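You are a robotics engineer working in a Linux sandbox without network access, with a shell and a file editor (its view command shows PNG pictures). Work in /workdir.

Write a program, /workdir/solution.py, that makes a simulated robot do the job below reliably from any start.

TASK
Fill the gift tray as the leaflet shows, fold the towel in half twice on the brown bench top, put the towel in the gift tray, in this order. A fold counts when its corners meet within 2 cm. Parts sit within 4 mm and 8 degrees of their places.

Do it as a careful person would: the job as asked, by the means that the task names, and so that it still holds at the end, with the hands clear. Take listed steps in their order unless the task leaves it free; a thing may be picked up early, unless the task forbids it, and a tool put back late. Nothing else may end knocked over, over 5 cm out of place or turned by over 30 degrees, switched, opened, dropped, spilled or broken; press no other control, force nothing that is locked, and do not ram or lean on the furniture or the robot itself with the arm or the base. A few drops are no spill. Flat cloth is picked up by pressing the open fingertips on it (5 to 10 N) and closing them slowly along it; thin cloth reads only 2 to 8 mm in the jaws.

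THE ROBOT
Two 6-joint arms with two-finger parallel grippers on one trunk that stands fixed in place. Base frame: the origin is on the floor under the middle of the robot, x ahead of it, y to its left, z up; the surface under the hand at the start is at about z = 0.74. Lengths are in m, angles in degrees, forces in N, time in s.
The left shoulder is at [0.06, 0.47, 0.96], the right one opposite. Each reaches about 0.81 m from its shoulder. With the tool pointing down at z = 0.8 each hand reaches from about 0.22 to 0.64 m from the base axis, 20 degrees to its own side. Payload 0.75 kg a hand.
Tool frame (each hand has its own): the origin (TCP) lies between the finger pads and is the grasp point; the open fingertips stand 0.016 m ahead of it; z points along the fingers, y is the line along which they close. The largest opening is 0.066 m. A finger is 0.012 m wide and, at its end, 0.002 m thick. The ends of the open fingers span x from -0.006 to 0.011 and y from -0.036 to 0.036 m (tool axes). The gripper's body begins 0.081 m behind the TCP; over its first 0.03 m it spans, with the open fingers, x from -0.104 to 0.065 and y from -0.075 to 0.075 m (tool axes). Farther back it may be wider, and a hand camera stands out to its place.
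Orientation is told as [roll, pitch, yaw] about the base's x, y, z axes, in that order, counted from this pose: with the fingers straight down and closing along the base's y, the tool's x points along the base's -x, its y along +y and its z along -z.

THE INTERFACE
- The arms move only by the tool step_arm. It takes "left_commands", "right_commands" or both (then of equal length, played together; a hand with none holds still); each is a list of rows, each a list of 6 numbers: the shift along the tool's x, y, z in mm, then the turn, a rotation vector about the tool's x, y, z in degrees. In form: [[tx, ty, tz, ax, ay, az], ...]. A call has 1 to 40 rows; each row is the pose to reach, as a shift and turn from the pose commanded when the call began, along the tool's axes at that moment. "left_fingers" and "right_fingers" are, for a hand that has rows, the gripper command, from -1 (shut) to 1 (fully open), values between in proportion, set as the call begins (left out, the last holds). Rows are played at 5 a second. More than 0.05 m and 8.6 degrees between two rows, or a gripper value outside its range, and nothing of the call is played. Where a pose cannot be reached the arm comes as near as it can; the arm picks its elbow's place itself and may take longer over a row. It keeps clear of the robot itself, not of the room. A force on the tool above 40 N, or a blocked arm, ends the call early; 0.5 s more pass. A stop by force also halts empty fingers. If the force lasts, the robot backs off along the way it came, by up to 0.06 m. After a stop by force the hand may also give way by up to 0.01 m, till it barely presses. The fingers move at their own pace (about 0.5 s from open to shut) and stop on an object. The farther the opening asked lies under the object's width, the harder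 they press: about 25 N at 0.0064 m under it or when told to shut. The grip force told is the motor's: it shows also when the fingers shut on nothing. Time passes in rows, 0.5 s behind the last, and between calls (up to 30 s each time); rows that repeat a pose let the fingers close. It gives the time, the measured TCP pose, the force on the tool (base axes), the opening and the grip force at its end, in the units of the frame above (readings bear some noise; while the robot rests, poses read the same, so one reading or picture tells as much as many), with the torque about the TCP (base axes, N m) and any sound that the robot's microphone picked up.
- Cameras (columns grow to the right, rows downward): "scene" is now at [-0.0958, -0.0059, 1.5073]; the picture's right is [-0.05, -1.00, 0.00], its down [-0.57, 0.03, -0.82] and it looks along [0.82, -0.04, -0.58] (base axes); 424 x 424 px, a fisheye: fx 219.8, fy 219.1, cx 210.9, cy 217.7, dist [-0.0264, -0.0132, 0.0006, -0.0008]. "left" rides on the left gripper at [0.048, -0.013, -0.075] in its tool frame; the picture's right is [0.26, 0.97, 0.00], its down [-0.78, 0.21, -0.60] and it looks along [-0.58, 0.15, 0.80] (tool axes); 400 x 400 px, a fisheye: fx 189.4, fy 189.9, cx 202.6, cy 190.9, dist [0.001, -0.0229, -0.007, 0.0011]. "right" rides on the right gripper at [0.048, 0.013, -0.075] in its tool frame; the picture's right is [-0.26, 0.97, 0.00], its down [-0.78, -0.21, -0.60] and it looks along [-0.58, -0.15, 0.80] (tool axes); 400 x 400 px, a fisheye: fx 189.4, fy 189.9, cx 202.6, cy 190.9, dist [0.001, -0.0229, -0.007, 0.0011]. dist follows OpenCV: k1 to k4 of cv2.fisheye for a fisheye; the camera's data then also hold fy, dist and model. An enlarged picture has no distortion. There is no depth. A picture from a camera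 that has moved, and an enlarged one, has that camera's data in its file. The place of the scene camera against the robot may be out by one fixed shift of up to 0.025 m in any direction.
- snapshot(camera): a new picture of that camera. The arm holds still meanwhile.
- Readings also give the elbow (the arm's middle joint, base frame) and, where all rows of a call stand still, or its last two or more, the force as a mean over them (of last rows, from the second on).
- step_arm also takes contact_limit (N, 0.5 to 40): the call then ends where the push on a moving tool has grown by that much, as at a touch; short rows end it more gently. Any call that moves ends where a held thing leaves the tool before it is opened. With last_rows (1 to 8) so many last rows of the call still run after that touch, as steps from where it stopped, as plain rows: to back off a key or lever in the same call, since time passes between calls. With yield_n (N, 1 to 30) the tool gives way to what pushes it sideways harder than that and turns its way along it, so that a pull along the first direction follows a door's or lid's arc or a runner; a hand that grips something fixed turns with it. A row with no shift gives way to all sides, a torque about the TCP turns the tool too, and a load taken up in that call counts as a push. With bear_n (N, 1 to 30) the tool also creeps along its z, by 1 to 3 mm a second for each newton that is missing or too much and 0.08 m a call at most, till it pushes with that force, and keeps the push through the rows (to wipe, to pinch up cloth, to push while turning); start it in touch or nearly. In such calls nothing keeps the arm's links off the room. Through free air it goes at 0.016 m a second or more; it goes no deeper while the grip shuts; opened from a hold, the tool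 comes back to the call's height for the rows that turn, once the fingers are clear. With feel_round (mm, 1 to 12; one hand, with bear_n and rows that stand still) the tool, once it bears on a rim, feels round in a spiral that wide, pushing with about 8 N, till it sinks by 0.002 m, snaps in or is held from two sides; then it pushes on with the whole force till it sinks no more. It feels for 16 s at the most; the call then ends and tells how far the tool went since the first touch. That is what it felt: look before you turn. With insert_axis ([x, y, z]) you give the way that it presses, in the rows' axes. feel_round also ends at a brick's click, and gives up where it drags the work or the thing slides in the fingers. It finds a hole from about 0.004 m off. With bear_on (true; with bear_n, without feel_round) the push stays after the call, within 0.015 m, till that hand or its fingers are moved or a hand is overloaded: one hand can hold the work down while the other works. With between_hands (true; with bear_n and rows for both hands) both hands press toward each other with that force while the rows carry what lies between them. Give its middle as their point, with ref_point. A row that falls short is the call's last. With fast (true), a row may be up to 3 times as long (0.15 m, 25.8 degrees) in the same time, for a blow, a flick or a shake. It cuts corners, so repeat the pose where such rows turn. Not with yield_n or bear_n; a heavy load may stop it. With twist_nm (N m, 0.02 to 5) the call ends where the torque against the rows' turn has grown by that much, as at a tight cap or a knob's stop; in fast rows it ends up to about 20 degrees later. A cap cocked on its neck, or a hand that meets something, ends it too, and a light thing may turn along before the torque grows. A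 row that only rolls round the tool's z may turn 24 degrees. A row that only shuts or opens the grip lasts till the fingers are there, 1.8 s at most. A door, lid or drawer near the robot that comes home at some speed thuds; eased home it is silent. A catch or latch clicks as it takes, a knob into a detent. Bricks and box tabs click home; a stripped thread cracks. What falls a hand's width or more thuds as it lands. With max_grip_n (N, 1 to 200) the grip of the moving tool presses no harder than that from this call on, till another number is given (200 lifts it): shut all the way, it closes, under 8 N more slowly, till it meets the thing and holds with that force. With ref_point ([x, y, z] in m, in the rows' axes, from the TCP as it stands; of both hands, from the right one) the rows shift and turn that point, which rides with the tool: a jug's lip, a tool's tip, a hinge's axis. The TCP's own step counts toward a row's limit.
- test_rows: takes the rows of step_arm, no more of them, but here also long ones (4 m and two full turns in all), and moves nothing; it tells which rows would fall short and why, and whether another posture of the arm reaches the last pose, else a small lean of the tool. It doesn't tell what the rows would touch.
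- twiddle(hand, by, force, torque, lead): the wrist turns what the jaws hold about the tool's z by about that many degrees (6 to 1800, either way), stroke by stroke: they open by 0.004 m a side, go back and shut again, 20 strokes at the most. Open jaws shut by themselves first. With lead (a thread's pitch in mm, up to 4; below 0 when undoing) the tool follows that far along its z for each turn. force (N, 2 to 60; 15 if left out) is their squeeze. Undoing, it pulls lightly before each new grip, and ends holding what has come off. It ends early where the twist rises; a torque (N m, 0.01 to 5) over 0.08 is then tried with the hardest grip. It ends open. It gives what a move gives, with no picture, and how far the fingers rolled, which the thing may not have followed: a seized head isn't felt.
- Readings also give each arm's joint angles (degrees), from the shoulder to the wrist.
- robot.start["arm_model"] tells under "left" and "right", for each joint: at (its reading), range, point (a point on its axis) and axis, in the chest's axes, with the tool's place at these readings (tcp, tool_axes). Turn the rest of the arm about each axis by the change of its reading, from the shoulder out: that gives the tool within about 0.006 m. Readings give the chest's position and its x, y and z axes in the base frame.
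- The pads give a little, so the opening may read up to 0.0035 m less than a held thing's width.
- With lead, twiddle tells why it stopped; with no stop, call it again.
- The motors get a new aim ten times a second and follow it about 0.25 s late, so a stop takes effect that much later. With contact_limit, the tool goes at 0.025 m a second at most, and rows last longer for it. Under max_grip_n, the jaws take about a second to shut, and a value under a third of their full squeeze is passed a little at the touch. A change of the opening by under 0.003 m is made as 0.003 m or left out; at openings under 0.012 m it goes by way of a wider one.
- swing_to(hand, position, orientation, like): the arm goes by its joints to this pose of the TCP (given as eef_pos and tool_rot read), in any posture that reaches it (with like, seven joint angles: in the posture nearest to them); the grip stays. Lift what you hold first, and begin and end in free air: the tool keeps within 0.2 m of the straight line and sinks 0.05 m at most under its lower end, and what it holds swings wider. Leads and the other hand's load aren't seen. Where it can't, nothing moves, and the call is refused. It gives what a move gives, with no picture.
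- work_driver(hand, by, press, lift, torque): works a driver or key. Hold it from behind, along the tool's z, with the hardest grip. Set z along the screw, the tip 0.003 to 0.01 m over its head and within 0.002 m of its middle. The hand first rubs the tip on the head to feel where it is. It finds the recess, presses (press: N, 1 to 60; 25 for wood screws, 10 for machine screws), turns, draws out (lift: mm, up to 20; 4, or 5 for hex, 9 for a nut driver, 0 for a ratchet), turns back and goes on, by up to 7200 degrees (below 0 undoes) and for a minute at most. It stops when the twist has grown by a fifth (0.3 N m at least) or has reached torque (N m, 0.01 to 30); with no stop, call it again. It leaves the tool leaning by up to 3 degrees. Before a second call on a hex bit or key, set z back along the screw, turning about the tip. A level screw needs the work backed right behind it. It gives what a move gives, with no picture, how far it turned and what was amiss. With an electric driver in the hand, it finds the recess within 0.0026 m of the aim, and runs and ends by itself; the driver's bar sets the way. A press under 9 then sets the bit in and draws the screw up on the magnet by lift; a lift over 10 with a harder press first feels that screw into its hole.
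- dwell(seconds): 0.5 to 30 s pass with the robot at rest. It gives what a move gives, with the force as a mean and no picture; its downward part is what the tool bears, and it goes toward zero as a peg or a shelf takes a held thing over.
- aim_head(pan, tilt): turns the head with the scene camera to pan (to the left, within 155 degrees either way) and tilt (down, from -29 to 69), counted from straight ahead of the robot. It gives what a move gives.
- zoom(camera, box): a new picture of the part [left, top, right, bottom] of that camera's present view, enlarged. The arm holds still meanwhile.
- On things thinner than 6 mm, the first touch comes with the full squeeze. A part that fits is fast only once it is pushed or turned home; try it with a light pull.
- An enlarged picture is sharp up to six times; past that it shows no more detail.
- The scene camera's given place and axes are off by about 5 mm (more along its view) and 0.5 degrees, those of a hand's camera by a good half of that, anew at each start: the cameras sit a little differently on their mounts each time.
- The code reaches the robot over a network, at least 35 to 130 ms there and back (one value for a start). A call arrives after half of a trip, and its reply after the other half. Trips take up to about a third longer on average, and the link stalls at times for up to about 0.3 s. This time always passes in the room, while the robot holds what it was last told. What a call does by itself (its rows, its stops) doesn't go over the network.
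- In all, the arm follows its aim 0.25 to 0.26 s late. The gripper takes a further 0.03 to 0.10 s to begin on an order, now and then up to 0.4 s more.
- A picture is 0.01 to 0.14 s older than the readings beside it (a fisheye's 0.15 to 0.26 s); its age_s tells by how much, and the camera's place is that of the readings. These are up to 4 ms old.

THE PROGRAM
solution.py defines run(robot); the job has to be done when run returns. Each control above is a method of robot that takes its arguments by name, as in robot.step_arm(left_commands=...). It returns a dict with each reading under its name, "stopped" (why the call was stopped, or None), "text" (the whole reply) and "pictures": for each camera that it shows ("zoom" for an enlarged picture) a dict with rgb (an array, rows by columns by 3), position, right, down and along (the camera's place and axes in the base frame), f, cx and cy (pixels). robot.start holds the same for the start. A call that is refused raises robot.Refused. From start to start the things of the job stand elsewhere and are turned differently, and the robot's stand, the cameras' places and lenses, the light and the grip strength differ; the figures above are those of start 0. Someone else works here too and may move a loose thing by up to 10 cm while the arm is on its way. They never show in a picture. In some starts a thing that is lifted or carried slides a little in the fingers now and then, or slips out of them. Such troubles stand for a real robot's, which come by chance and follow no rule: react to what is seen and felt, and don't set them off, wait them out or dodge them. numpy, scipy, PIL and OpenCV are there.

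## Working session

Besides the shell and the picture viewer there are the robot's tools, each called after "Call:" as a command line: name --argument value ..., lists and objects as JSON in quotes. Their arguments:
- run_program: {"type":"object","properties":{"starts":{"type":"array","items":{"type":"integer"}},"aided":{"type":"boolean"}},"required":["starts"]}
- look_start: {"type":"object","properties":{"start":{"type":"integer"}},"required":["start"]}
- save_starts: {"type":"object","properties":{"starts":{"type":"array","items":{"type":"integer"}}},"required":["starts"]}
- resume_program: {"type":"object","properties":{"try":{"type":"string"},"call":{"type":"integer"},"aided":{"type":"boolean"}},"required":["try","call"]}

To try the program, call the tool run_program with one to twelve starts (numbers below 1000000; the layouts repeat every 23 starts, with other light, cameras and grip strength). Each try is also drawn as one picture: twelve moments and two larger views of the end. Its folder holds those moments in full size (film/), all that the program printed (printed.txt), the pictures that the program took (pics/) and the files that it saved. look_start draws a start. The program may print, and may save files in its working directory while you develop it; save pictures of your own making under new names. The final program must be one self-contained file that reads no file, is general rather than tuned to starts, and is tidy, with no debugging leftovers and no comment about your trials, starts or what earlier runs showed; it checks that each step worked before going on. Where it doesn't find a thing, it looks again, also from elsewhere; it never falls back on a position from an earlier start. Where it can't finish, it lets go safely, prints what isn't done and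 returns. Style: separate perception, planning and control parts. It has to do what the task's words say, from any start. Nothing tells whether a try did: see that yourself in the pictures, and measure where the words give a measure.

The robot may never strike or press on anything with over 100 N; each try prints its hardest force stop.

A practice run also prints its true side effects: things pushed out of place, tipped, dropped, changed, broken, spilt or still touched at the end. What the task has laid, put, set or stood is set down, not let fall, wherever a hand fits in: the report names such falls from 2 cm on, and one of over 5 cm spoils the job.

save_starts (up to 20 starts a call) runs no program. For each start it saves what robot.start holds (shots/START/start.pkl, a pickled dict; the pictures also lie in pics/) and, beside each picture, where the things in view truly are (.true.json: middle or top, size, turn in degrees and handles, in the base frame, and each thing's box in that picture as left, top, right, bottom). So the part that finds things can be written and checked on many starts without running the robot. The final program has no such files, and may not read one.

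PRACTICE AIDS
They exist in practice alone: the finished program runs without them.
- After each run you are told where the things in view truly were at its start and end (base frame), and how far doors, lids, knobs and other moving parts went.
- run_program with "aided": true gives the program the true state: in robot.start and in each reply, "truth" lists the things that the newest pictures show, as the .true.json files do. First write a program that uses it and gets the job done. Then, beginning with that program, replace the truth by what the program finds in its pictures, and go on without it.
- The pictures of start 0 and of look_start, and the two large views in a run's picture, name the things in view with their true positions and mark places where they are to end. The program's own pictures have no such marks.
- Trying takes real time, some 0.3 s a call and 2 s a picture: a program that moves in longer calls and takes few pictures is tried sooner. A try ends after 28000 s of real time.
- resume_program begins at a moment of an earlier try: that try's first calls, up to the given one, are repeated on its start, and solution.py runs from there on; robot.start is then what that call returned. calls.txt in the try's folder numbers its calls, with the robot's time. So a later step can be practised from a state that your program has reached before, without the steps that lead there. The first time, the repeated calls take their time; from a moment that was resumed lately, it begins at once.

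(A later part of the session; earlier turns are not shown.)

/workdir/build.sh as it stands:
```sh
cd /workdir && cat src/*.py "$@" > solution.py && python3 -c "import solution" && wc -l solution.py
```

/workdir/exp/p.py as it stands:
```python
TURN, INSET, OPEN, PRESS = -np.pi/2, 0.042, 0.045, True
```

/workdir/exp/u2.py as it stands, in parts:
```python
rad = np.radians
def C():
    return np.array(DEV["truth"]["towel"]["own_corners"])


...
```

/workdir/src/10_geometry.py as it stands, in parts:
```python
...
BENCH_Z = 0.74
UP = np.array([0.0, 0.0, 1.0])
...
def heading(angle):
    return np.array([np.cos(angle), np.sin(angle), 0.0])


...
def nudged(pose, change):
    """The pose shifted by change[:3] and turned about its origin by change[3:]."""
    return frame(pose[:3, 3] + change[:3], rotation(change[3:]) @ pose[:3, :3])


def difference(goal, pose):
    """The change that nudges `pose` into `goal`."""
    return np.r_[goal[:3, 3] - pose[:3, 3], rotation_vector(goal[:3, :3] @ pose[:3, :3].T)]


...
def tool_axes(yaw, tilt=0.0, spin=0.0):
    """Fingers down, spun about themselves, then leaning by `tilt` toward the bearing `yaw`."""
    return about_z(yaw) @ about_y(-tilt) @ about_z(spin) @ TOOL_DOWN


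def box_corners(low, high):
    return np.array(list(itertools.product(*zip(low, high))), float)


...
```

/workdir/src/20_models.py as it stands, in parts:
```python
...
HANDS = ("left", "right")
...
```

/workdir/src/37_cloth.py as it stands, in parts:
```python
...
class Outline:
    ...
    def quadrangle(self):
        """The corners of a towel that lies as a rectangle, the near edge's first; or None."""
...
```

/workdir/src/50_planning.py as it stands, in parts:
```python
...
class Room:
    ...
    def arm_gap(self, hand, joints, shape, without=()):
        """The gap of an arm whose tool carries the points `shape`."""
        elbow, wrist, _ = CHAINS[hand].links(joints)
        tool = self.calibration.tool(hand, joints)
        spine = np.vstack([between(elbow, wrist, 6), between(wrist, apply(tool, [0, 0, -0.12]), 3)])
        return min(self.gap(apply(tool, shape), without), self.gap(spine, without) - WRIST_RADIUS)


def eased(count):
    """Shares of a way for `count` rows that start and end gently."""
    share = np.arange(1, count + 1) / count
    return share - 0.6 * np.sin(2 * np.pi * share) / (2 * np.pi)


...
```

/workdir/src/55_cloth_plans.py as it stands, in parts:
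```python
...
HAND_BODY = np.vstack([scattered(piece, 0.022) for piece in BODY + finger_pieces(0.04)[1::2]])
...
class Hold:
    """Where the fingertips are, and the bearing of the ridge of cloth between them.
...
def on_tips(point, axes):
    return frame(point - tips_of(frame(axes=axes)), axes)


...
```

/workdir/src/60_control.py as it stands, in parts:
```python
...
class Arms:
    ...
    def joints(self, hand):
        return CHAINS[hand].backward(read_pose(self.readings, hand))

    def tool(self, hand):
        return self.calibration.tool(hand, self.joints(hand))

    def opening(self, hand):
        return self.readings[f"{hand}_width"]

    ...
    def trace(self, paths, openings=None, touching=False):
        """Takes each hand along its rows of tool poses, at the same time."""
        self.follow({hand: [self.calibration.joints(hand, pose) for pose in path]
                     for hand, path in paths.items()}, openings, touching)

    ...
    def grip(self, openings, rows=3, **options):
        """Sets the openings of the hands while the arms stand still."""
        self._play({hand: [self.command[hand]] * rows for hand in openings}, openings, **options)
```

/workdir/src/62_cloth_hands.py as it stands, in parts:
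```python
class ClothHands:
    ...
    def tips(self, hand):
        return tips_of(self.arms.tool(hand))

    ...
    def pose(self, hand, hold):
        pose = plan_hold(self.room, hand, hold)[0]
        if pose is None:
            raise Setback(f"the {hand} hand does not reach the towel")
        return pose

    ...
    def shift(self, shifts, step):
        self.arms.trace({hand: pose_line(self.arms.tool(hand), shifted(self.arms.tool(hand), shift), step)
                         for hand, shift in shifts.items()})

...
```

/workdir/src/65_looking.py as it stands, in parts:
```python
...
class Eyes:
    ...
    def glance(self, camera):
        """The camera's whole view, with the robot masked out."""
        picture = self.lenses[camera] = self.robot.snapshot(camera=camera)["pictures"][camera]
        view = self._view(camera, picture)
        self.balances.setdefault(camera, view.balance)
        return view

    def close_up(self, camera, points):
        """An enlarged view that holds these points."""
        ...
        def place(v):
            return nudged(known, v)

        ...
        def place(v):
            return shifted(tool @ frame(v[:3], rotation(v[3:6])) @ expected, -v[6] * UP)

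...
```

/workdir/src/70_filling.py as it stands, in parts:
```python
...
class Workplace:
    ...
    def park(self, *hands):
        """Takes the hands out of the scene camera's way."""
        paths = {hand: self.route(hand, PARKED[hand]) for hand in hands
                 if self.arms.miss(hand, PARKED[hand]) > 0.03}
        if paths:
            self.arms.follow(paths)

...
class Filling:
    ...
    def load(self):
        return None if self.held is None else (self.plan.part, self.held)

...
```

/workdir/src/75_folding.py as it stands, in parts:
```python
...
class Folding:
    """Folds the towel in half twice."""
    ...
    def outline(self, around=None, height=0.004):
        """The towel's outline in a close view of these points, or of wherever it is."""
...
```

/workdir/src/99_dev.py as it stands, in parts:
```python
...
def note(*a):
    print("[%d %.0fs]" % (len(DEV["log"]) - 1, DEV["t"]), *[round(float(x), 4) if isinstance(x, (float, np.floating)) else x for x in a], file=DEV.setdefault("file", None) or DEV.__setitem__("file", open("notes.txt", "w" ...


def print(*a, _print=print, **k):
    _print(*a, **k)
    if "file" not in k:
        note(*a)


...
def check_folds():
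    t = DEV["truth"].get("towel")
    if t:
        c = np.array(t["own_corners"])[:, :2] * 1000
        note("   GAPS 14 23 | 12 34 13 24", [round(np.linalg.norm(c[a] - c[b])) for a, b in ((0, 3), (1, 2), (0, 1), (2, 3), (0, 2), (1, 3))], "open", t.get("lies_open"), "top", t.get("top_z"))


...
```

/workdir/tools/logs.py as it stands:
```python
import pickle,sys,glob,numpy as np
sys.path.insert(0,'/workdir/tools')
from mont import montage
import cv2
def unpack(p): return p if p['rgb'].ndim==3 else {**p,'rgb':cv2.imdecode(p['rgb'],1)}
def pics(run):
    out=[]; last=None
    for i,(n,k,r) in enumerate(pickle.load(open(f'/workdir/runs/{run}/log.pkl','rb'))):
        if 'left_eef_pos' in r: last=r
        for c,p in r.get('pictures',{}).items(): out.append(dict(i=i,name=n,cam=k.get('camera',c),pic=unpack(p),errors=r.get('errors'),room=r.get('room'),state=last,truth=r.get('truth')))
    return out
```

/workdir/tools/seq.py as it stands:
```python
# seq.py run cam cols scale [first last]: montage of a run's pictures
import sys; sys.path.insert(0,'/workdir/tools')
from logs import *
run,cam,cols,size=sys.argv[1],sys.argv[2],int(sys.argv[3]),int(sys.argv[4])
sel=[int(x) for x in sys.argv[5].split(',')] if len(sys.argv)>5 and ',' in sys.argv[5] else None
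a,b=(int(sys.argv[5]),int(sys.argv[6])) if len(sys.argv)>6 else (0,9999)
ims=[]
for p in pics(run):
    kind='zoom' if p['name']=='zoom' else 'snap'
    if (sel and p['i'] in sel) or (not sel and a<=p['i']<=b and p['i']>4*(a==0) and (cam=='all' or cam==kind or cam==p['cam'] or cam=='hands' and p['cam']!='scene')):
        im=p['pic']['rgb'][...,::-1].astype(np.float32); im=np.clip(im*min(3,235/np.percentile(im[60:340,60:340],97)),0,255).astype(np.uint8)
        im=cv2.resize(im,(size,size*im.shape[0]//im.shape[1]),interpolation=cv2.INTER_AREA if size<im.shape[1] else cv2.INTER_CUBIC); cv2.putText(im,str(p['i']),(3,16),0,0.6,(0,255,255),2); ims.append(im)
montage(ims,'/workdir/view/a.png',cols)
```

View /workdir/view/a.png

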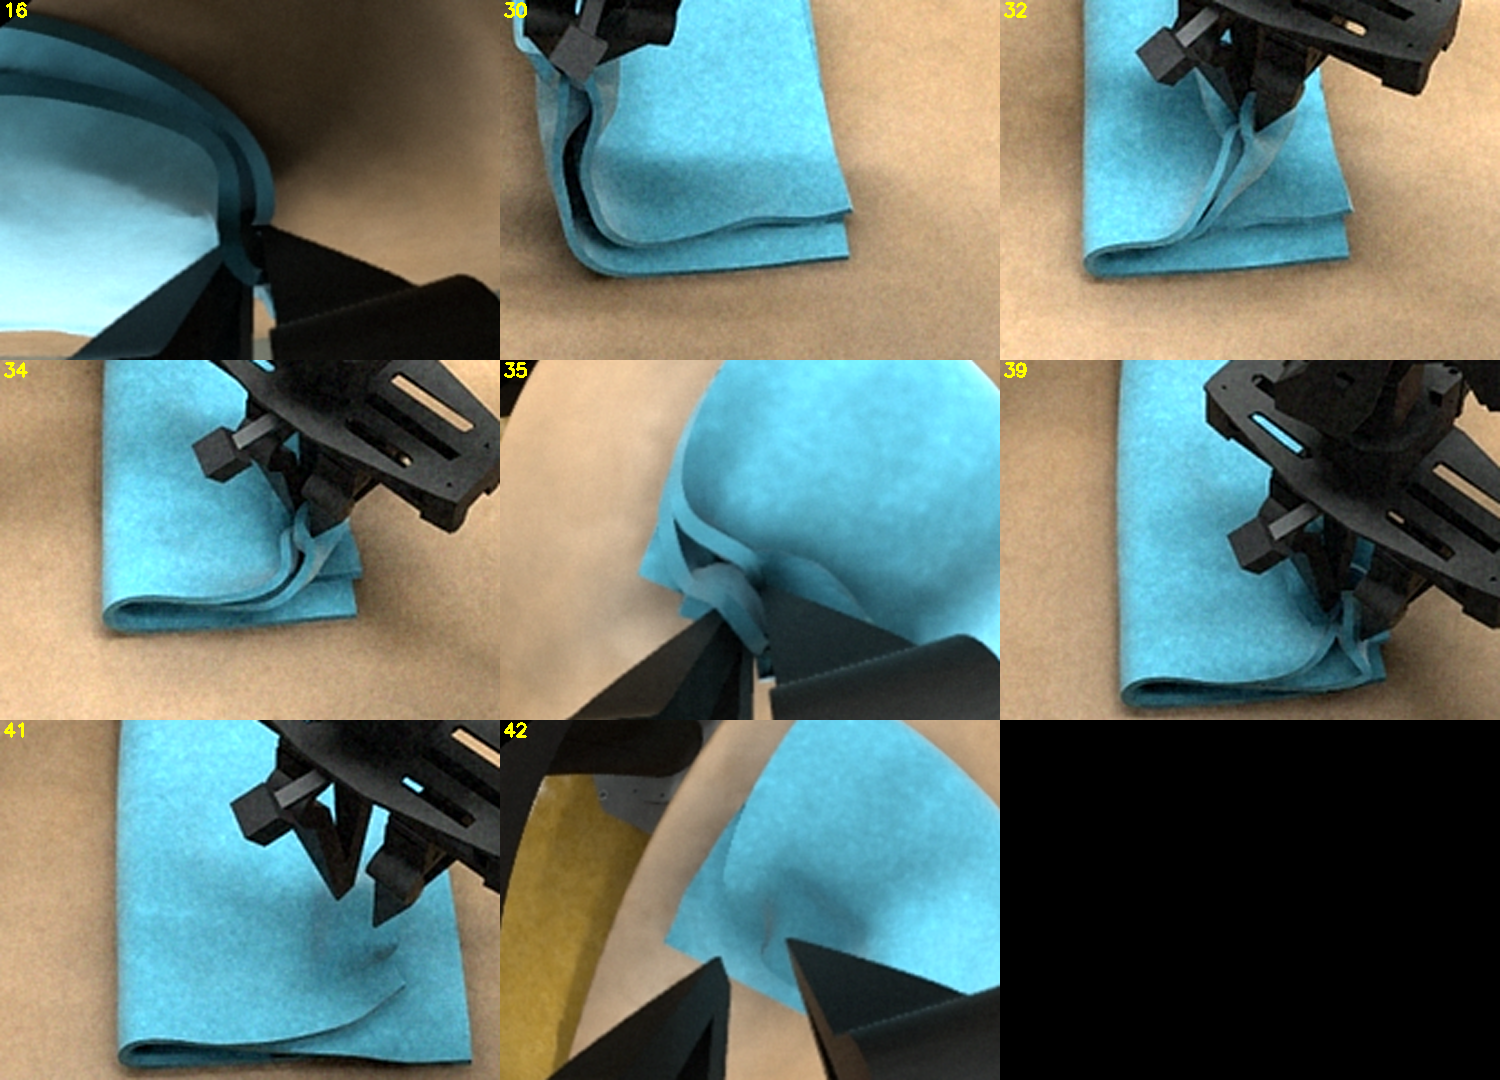

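```bash
cd /workdir; cat > exp/v2.py <<'EOF'


def peek(f, tag=""):
    f.eyes.close_up("scene", box_corners((0.27, -0.1, 0.74), (0.5, 0.13, 0.80)))
    c = C()
    note(tag, (c * 1000 - [0, 0, 740]).round().astype(int).tolist(), "tips", [(1000 * (f.hands.tips(h) - [0, 0, BENCH_Z])).round().astype(int).tolist() for h in HANDS], [f.arms.opening(h) for h in HANDS])


def sweep(f, ways, step=0.012):
    ways = {h: [f.arms.tool(h)] + w for h, w in ways.items()}
    n = len(next(iter(ways.values()))) - 1
    legs = {hand: np.array([difference(b, a) for a, b in itertools.pairwise(way)]) for hand, way in ways.items()}
    marks = np.r_[0.0, np.cumsum(np.max([np.linalg.norm(leg[:, :3], axis=1) + 0.15 * np.linalg.norm(leg[:, 3:], axis=1) + 1e-6 for leg in legs.values()], axis=0))]
    stations = np.interp(eased(int(marks[-1] / step) + 2) * marks[-1], marks, np.arange(len(marks)))
    indices = np.minimum(stations.astype(int), n - 1)
    paths = {hand: [nudged(way[i], (s - i) * legs[hand][i]) for i, s in zip(indices, stations)] for hand, way in ways.items()}
    reach = [round(np.degrees(min(f.room.reach(h, p) for p in paths[h]))) for h in ways]
    gap = [round(1000 * min(f.room.arm_gap(h, f.room.calibration.joints(h, p), HAND_BODY) for p in paths[h])) for h in ways]
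    if min(reach) < 8 or min(gap) < 8:
        note("reach", reach, "gap", gap)
    assert min(reach) > 2 and min(gap) > 2
    f.arms.trace(paths)


def experiment(place):
    f = Folding(place)
    peek(f, "start")
    c = C()
    yaw = rad(6)
    ax, ay = heading(yaw), heading(yaw + np.pi / 2)
    corner = (c[1] + c[2]) / 2 * [1, 1, 0] + BENCH_Z * UP
    def go(keys):
        ways = {h: [] for h in HANDS}
        for s, z, turn, lean in keys:
            base = corner + (0.126 - s) * ay + z * UP
            ways["left"].append(f.hands.pose("left", Hold(base + 0.215 * ax, yaw + rad(turn))))
            ridge = yaw - rad(turn)
            if lean is None:
                ways["right"].append(f.hands.pose("right", Hold(base + DX * ax, ridge)))
            else:
                ways["right"].append(on_tips(base + DX * ax, tool_axes(ridge + np.pi / 2, rad(lean), -np.pi / 2)))
        sweep(f, ways)
    go([(-0.085, 0.04, -35, None), (-0.045, 0.075, -18, None), (0.0, 0.088, 0, None)])
    peek(f, "apex")
    go([(0.04, 0.075, 15, 15), (0.07, 0.052, 28, 28)])
    peek(f, "down")
    go([(S, H, 35, LEAN)])
    peek(f, "low")
    place.eyes.glance("right")
    f.arms.grip(dict.fromkeys(HANDS, 0.018), 4)
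    peek(f, "open")
    f.hands.shift({"right": -0.03 * heading(yaw + rad(55)) + 0.012 * UP, "left": 0.02 * heading(yaw - rad(55)) + 0.012 * UP}, 0.008)
    peek(f, "back")
    f.hands.shift(dict.fromkeys(HANDS, 0.07 * UP), 0.015)
    place.eyes.glance("right")
    place.park(*HANDS)
    peek(f, "off")
    check_folds()
    q = f.outline(height=0.015).quadrangle()
    note("PACKET", q[:, :2].ravel() * 1000, np.linalg.norm(q - np.roll(q, -1, axis=0), axis=1) * 1000)
EOF
echo 'DX, S, H, LEAN = 0.015, 0.092, 0.03, 38' > exp/p.py; sh build.sh exp/u2.py exp/v2.py exp/p.py
```

```text
2652 solution.py
```

Call:
resume_program --try "036_start7" --call 280 --aided true

```text
start 7: the program ran to its end; ended at 541 s after 9 calls; force stops 0; side effects: hair towel is still touched; picture: runs/040_start7/film.png
truly, at the start (base frame, m): gift tray middle [0.491, -0.361, 0.76], turned 92.0 degrees; hair mask jar middle [0.285, -0.173, 0.765], turned 172.0 degrees; shampoo bar box middle [0.525, -0.011, 0.775], turned -5.0 degrees; hair oil bottle middle [0.431, 0.008, 0.785], turned -104.0 degrees; hair tie box middle [0.51, -0.147, 0.78], turned -41.0 degrees; hair mist bottle middle [0.614, -0.089, 0.789], turned -109.0 degrees; conditioner bottle middle [0.623, -0.163, 0.799], turned 27.0 degrees; towel middle [0.433, 0.261, 0.757], its own corners [[0.295, 0.322, 0.743], [0.431, 0.282, 0.743], [0.604, 0.21, 0.743], [0.375, 0.106, 0.743]], 36% lying open; brown bench top top [0.605, 0.02, 0.74], turned -90.0 degrees; gift tray top [0.49, -0.328, 0.744], turned 92.0 degrees
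truly, at the end (base frame, m): gift tray middle [0.493, -0.361, 0.76], turned 92.0 degrees; hair mask jar middle [0.619, -0.444, 0.769], turned -157.0 degrees; shampoo bar box middle [0.561, -0.446, 0.779], turned 92.0 degrees; hair oil bottle middle [0.515, -0.448, 0.789], turned -148.0 degrees; hair mist bottle middle [0.422, -0.452, 0.793], turned 178.0 degrees; conditioner bottle middle [0.37, -0.453, 0.803], turned -60.0 degrees; towel middle [0.413, 0.042, 0.758], its own corners [[0.329, 0.024, 0.786], [0.308, -0.054, 0.743], [0.325, -0.054, 0.754], [0.328, 0.018, 0.796]], 28% lying open; brown bench top top [0.605, 0.02, 0.74], turned -90.0 degrees; gift tray top [0.492, -0.328, 0.744], turned 92.0 degrees; gift set leaflet middle [0.799, -0.271, 0.873], turned -82.0 degrees
Traceback (most recent call last): | line 2547, in run | line 2638, in experiment | line 2633, in go | line 2612, in sweep | AssertionError
```

```bash
cd /workdir; r=$(ls runs | tail -1); grep -v "sink\|  at " runs/$r/notes.txt | sed 's/array//g' | cut -c1-260; python3 tools/seq.py $r all 4 380 6 99
```

```text
[5 530s] start [[328, 193, 17], [302, -34, 3], [320, -37, 14], [326, 187, 28]] tips [[511, 223, 9], [330, 188, 18]] [0.0043, 0.0043]
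[5 530s] reach [19, 6] gap [40, 32]
[7 537s] apex [[321, 94, 81], [308, -54, 3], [325, -54, 14], [321, 91, 93]] tips [[511, 113, 85], [318, 90, 87]] [0.0039, 0.0039]
[9 541s] down [[329, 24, 46], [308, -54, 3], [325, -54, 14], [328, 18, 56]] tips [[517, 42, 49], [325, 21, 49]] [0.0039, 0.0039]
[9 541s] reach [16, -13] gap [40, 40]
[9 541s] Traceback (most recent call last): | line 2547, in run | line 2638, in experiment | line 2633, in go | line 2612, in sweep | AssertionError
[9 541s] real 30.9823 cpu 0.9498
```

View /workdir/view/a.png

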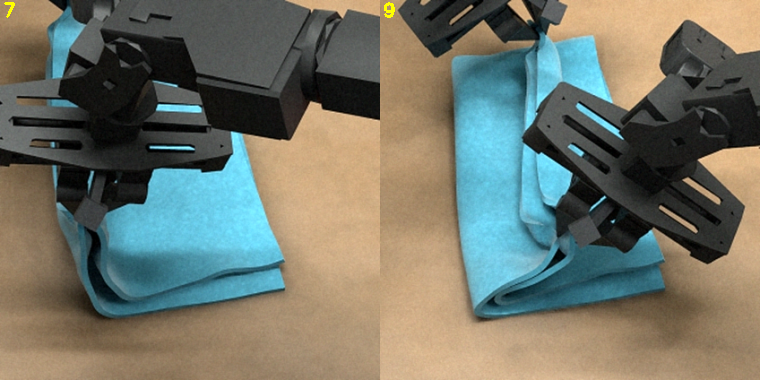

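```bash
cd /workdir; python3 - <<'EOF'
s=open('exp/v2.py').read()
s=s.replace('''[(-0.085, 0.04, -35, None), (-0.045, 0.075, -18, None), (0.0, 0.088, 0, None)])
    peek(f, "apex")''','''[(-0.088, 0.05, -35, None), (-0.055, 0.085, -18, None), (-0.01, 0.10, 0, None)])
    peek(f, "apex")
    c = C()
    corner = (c[1] + c[2]) / 2 * [1, 1, 0] + BENCH_Z * UP''')
s=s.replace("(0.04, 0.075, 15, 15), (0.07, 0.052, 28, 28)","(0.035, 0.08, 15, 12), (0.07, 0.055, 25, 22)").replace("(S, H, 35, LEAN)","(S, H, 28, LEAN)")
open('exp/v2.py','w').write(s)
EOF
echo 'DX, S, H, LEAN = 0.015, 0.092, 0.03, 27' > exp/p.py; sh build.sh exp/u2.py exp/v2.py exp/p.py
```

```text
2654 solution.py
```

Call:
resume_program --try "036_start7" --call 280 --aided true

```text
start 7: the program ran to its end; ended at 560 s after 22 calls; force stops 0; side effects: none; picture: runs/041_start7/film.png
truly, at the start (base frame, m): gift tray middle [0.491, -0.361, 0.76], turned 92.0 degrees; hair mask jar middle [0.285, -0.173, 0.765], turned 172.0 degrees; shampoo bar box middle [0.525, -0.011, 0.775], turned -5.0 degrees; hair oil bottle middle [0.431, 0.008, 0.785], turned -104.0 degrees; hair tie box middle [0.51, -0.147, 0.78], turned -41.0 degrees; hair mist bottle middle [0.614, -0.089, 0.789], turned -109.0 degrees; conditioner bottle middle [0.623, -0.163, 0.799], turned 27.0 degrees; towel middle [0.433, 0.261, 0.757], its own corners [[0.295, 0.322, 0.743], [0.431, 0.282, 0.743], [0.604, 0.21, 0.743], [0.375, 0.106, 0.743]], 36% lying open; brown bench top top [0.605, 0.02, 0.74], turned -90.0 degrees; gift tray top [0.49, -0.328, 0.744], turned 92.0 degrees
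truly, at the end (base frame, m): gift tray middle [0.493, -0.361, 0.76], turned 92.0 degrees; hair mask jar middle [0.619, -0.444, 0.769], turned -157.0 degrees; shampoo bar box middle [0.561, -0.446, 0.779], turned 92.0 degrees; hair oil bottle middle [0.515, -0.448, 0.789], turned -148.0 degrees; hair tie box middle [0.467, -0.45, 0.784], turned -88.0 degrees; hair mist bottle middle [0.422, -0.452, 0.793], turned 178.0 degrees; conditioner bottle middle [0.37, -0.453, 0.803], turned -60.0 degrees; towel middle [0.414, 0.024, 0.752], its own corners [[0.305, -0.038, 0.757], [0.307, -0.051, 0.743], [0.325, -0.052, 0.748], [0.301, -0.066, 0.751]], 29% lying open; brown bench top top [0.605, 0.02, 0.74], turned -90.0 degrees; gift tray top [0.492, -0.328, 0.744], turned 92.0 degrees; sun fluid box middle [0.535, -0.82, 0.789], turned -75.0 degrees; wide lock lid middle [0.45, -0.895, 0.757], turned -99.0 degrees
```

```bash
cd /workdir; r=$(ls runs | tail -1); grep -v "sink\|  at " runs/$r/notes.txt | sed 's/array//g' | cut -c1-260; python3 tools/seq.py $r all 4 380 6 99
```

```text
[5 530s] start [[328, 193, 17], [302, -34, 3], [320, -37, 14], [326, 187, 28]] tips [[511, 223, 9], [330, 188, 18]] [0.0043, 0.0043]
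[5 530s] reach [22, 6] gap [40, 32]
[7 537s] apex [[320, 103, 91], [307, -50, 3], [324, -50, 14], [320, 99, 103]] tips [[511, 123, 98], [318, 100, 97]] [0.0039, 0.0039]
[9 542s] down [[333, 10, 48], [307, -49, 3], [324, -50, 14], [333, 4, 59]] tips [[521, 27, 52], [329, 7, 52]] [0.0039, 0.0039]
[9 542s] reach [15, 6] gap [40, 40]
[11 544s] low [[334, -10, 26], [307, -51, 3], [324, -52, 15], [334, -17, 37]] tips [[523, 5, 27], [330, -14, 30]] [0.0039, 0.0039]
[14 546s] open [[332, -6, 30], [307, -51, 3], [324, -51, 15], [312, -24, 64]] tips [[532, 14, 27], [322, -11, 29]] [0.0179, 0.0179]
[16 548s] back [[309, -34, 35], [307, -51, 3], [325, -51, 15], [317, -51, 48]] tips [[553, 7, 38], [301, -34, 39]] [0.0179, 0.0179]
[20 559s] off [[305, -38, 17], [307, -51, 3], [325, -52, 8], [301, -66, 11]] tips [[275, 621, 304], [274, -618, 299]] [0.0179, 0.0179]
[20 559s]    GAPS 14 23 | 12 34 13 24 [28, 18, 13, 28, 24, 16] open 0.29 top 0.771
[22 559s]    towel [[305, -38, 17], [307, -51, 3], [325, -52, 8], [301, -66, 11]]
[22 559s] PACKET [277.8  75.9 293.  -69.8 548.8 -31.6 525.1 106.3] [146.4 258.7 139.9 249.2]
[22 559s] real 61.6138 cpu 1.4669
```

View /workdir/view/a.png

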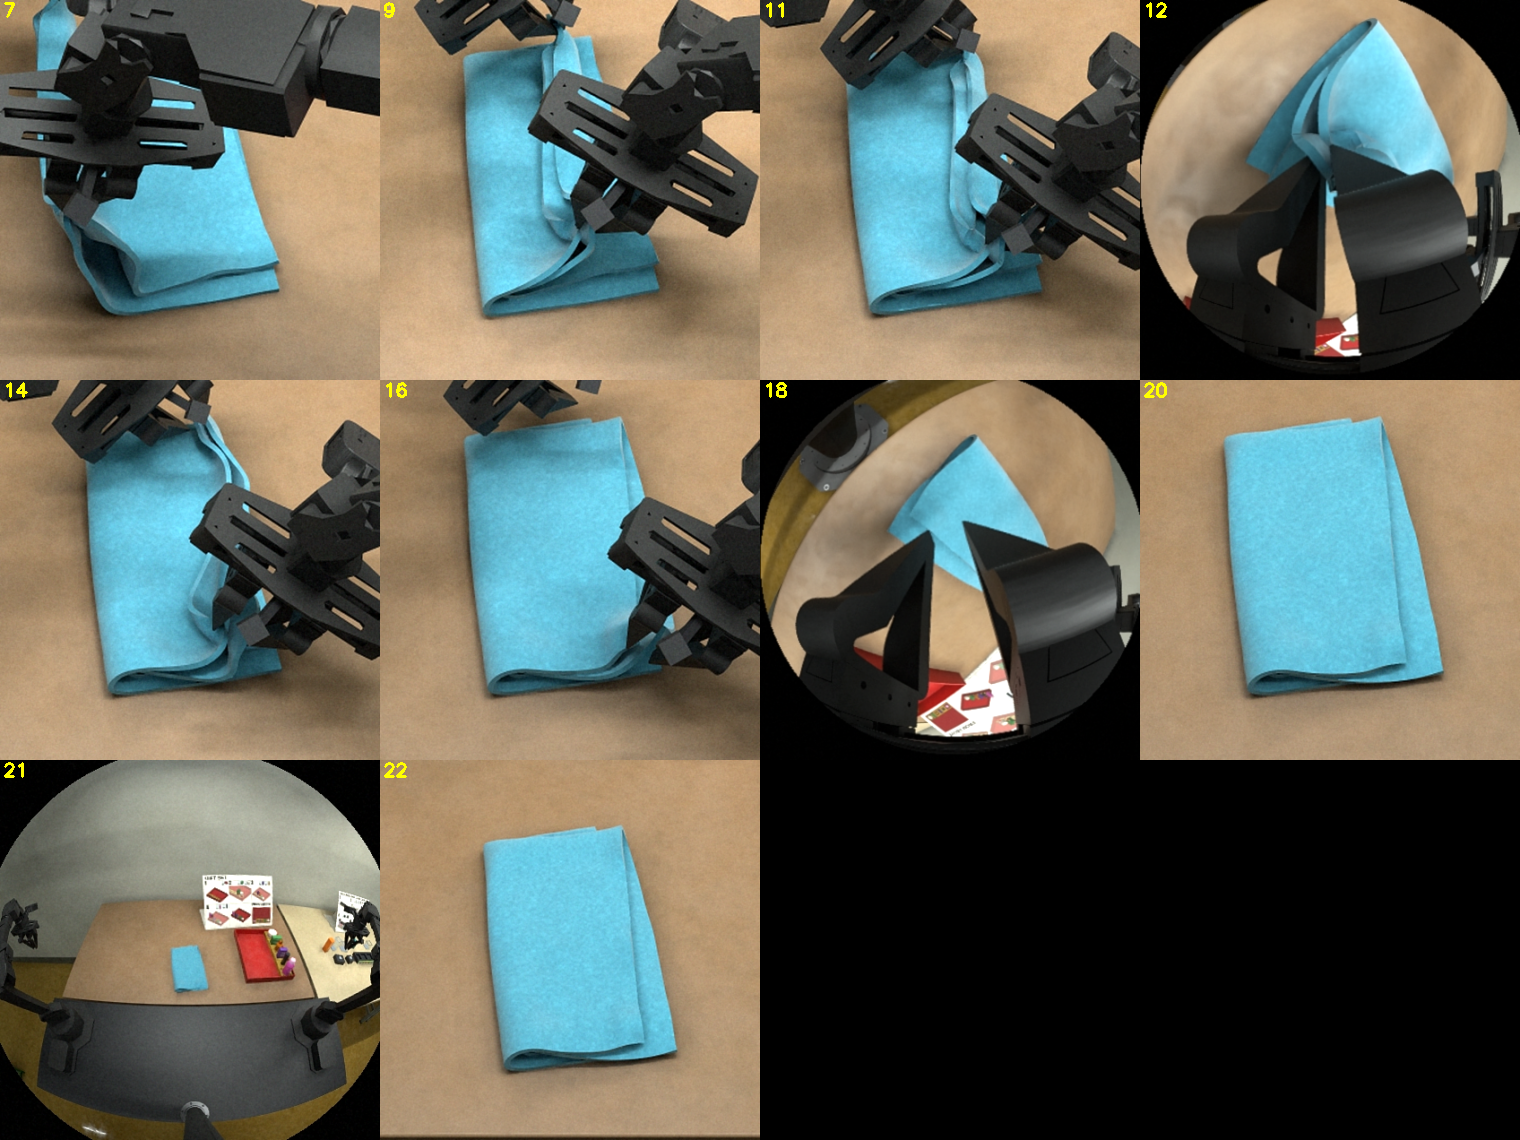

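```bash
cd /workdir; python3 - <<'EOF'
import pickle
for run in ('025_start2','030_start7','033_start7','041_start7','026_start2'):
    L=pickle.load(open(f'runs/{run}/log.pkl','rb'))
    last=[t for n,k,r in L for t in r.get('truth') or [] if t['name']=='towel'][-1]
    print(run,last)
EOF
cat runs/041_start7/printed.txt | tail -3; ls runs/041_start7; grep -n "GAPS\|towel\|drag" runs/026_start2/notes.txt | tail -12 | cut -c1-200; tail -12 runs/026_start2/notes.txt | cut -c1-220
```

```text
025_start2 {'name': 'towel', 'centre': [0.413, 0.111, 0.746], 'corners': [[0.266, 0.204, 0.754], [0.328, -0.043, 0.743], [0.565, 0.014, 0.747], [0.505, 0.266, 0.75]], 'top_z': 0.754, 'own_corners': [[0.269, 0.205, 0.743], [0.328, -0.043, 0.743], [0.329, -0.04, 0.754], [0.266, 0.204, 0.754]], 'lies_open': 0.52}
030_start7 {'name': 'towel', 'centre': [0.364, 0.012, 0.753], 'corners': [[0.28, -0.099, 0.743], [0.409, -0.111, 0.754], [0.432, 0.127, 0.76], [0.32, 0.142, 0.743]], 'top_z': 0.777, 'own_corners': [[0.28, -0.099, 0.743], [0.302, -0.107, 0.743], [0.323, -0.096, 0.743], [0.28, -0.09, 0.749]], 'lies_open': 0.27}
033_start7 {'name': 'towel', 'centre': [0.451, 0.015, 0.752], 'corners': [[0.365, -0.097, 0.743], [0.495, -0.112, 0.753], [0.523, 0.13, 0.751], [0.397, 0.145, 0.753]], 'top_z': 0.771, 'own_corners': [[0.365, -0.097, 0.743], [0.387, -0.104, 0.746], [0.406, -0.095, 0.743], [0.368, -0.088, 0.75]], 'lies_open': 0.28}
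041_start7 {'name': 'towel', 'centre': [0.414, 0.024, 0.752], 'corners': [[0.285, 0.073, 0.752], [0.301, -0.066, 0.751], [0.538, -0.027, 0.766], [0.527, 0.106, 0.751]], 'top_z': 0.771, 'own_corners': [[0.305, -0.038, 0.757], [0.307, -0.051, 0.743], [0.325, -0.052, 0.748], [0.301, -0.066, 0.751]], 'lies_open': 0.29}
026_start2 {'name': 'towel', 'centre': [0.377, 0.085, 0.753], 'corners': [[0.307, 0.202, 0.752], [0.321, -0.04, 0.76], [0.439, -0.03, 0.757], [0.433, 0.206, 0.764]], 'top_z': 0.774, 'own_corners': [[0.321, -0.04, 0.76], [0.337, -0.019, 0.743], [0.342, -0.021, 0.743], [0.324, -0.036, 0.771]], 'lies_open': 0.27}
calls.txt
film
film.png
log.pkl
notes.txt
pics
printed.txt
solution.py
20:[28 512s] GAPS hanging c2-c1 [ 14.  16. -30.] c3-c4 [ 40.  12. -11.] c1-c4 [27. -3. -6.] c2-c3 [  1.   1. -25.]
25:[32 518s] GAPS down c2-c1 [  7.  19. -17.] c3-c4 [ 16.  14. -27.] c1-c4 [ -2.  -4. -10.] c2-c3 [-11.   1.   0.]
27:[36 531s] GAPS fold 2 c2-c1 [ 16.  21. -17.] c3-c4 [ 18.  15. -28.] c1-c4 [ -3.  -4. -11.] c2-c3 [-5.  2.  0.]
[26 504s] truth [[295, 75, 21], [319, 45, 3], [316, 51, 19], [291, 100, 28]]
[27 512s] at [(21, 0.0076, [309, 170, 133]), (20, 0.0076, [310, -13, 128])]
[28 512s] LOOK hanging [[311, -39, 33], [325, -23, 3], [324, -24, 28], [284, -36, 39]] top 0.893 open 0.11
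[28 512s] GAPS hanging c2-c1 [ 14.  16. -30.] c3-c4 [ 40.  12. -11.] c1-c4 [27. -3. -6.] c2-c3 [  1.   1. -25.]
[29 515s] at [(31, 0.0076, [377, 171, 48]), (19, 0.0076, [377, -13, 47])]
[30 515s] LOOK half [[293, -40, 11], [332, -20, 3], [322, -24, 8], [290, -36, 23]] top 0.808 open 0.22
[31 518s] at [(28, 0.0079, [431, 169, 15]), (18, 0.0076, [424, -7, 14])]
[32 518s] LOOK down [[331, -37, 20], [338, -18, 3], [349, -19, 3], [333, -33, 30]] top 0.779 open 0.24
[32 518s] GAPS down c2-c1 [  7.  19. -17.] c3-c4 [ 16.  14. -27.] c1-c4 [ -2.  -4. -10.] c2-c3 [-11.   1.   0.]
[36 531s] LOOK fold 2 [[321, -40, 20], [337, -19, 3], [342, -21, 3], [324, -36, 31]] top 0.774 open 0.27
[36 531s] GAPS fold 2 c2-c1 [ 16.  21. -17.] c3-c4 [ 18.  15. -28.] c1-c4 [ -3.  -4. -11.] c2-c3 [-5.  2.  0.]
[36 531s] real 235.8029 cpu 1.32
```

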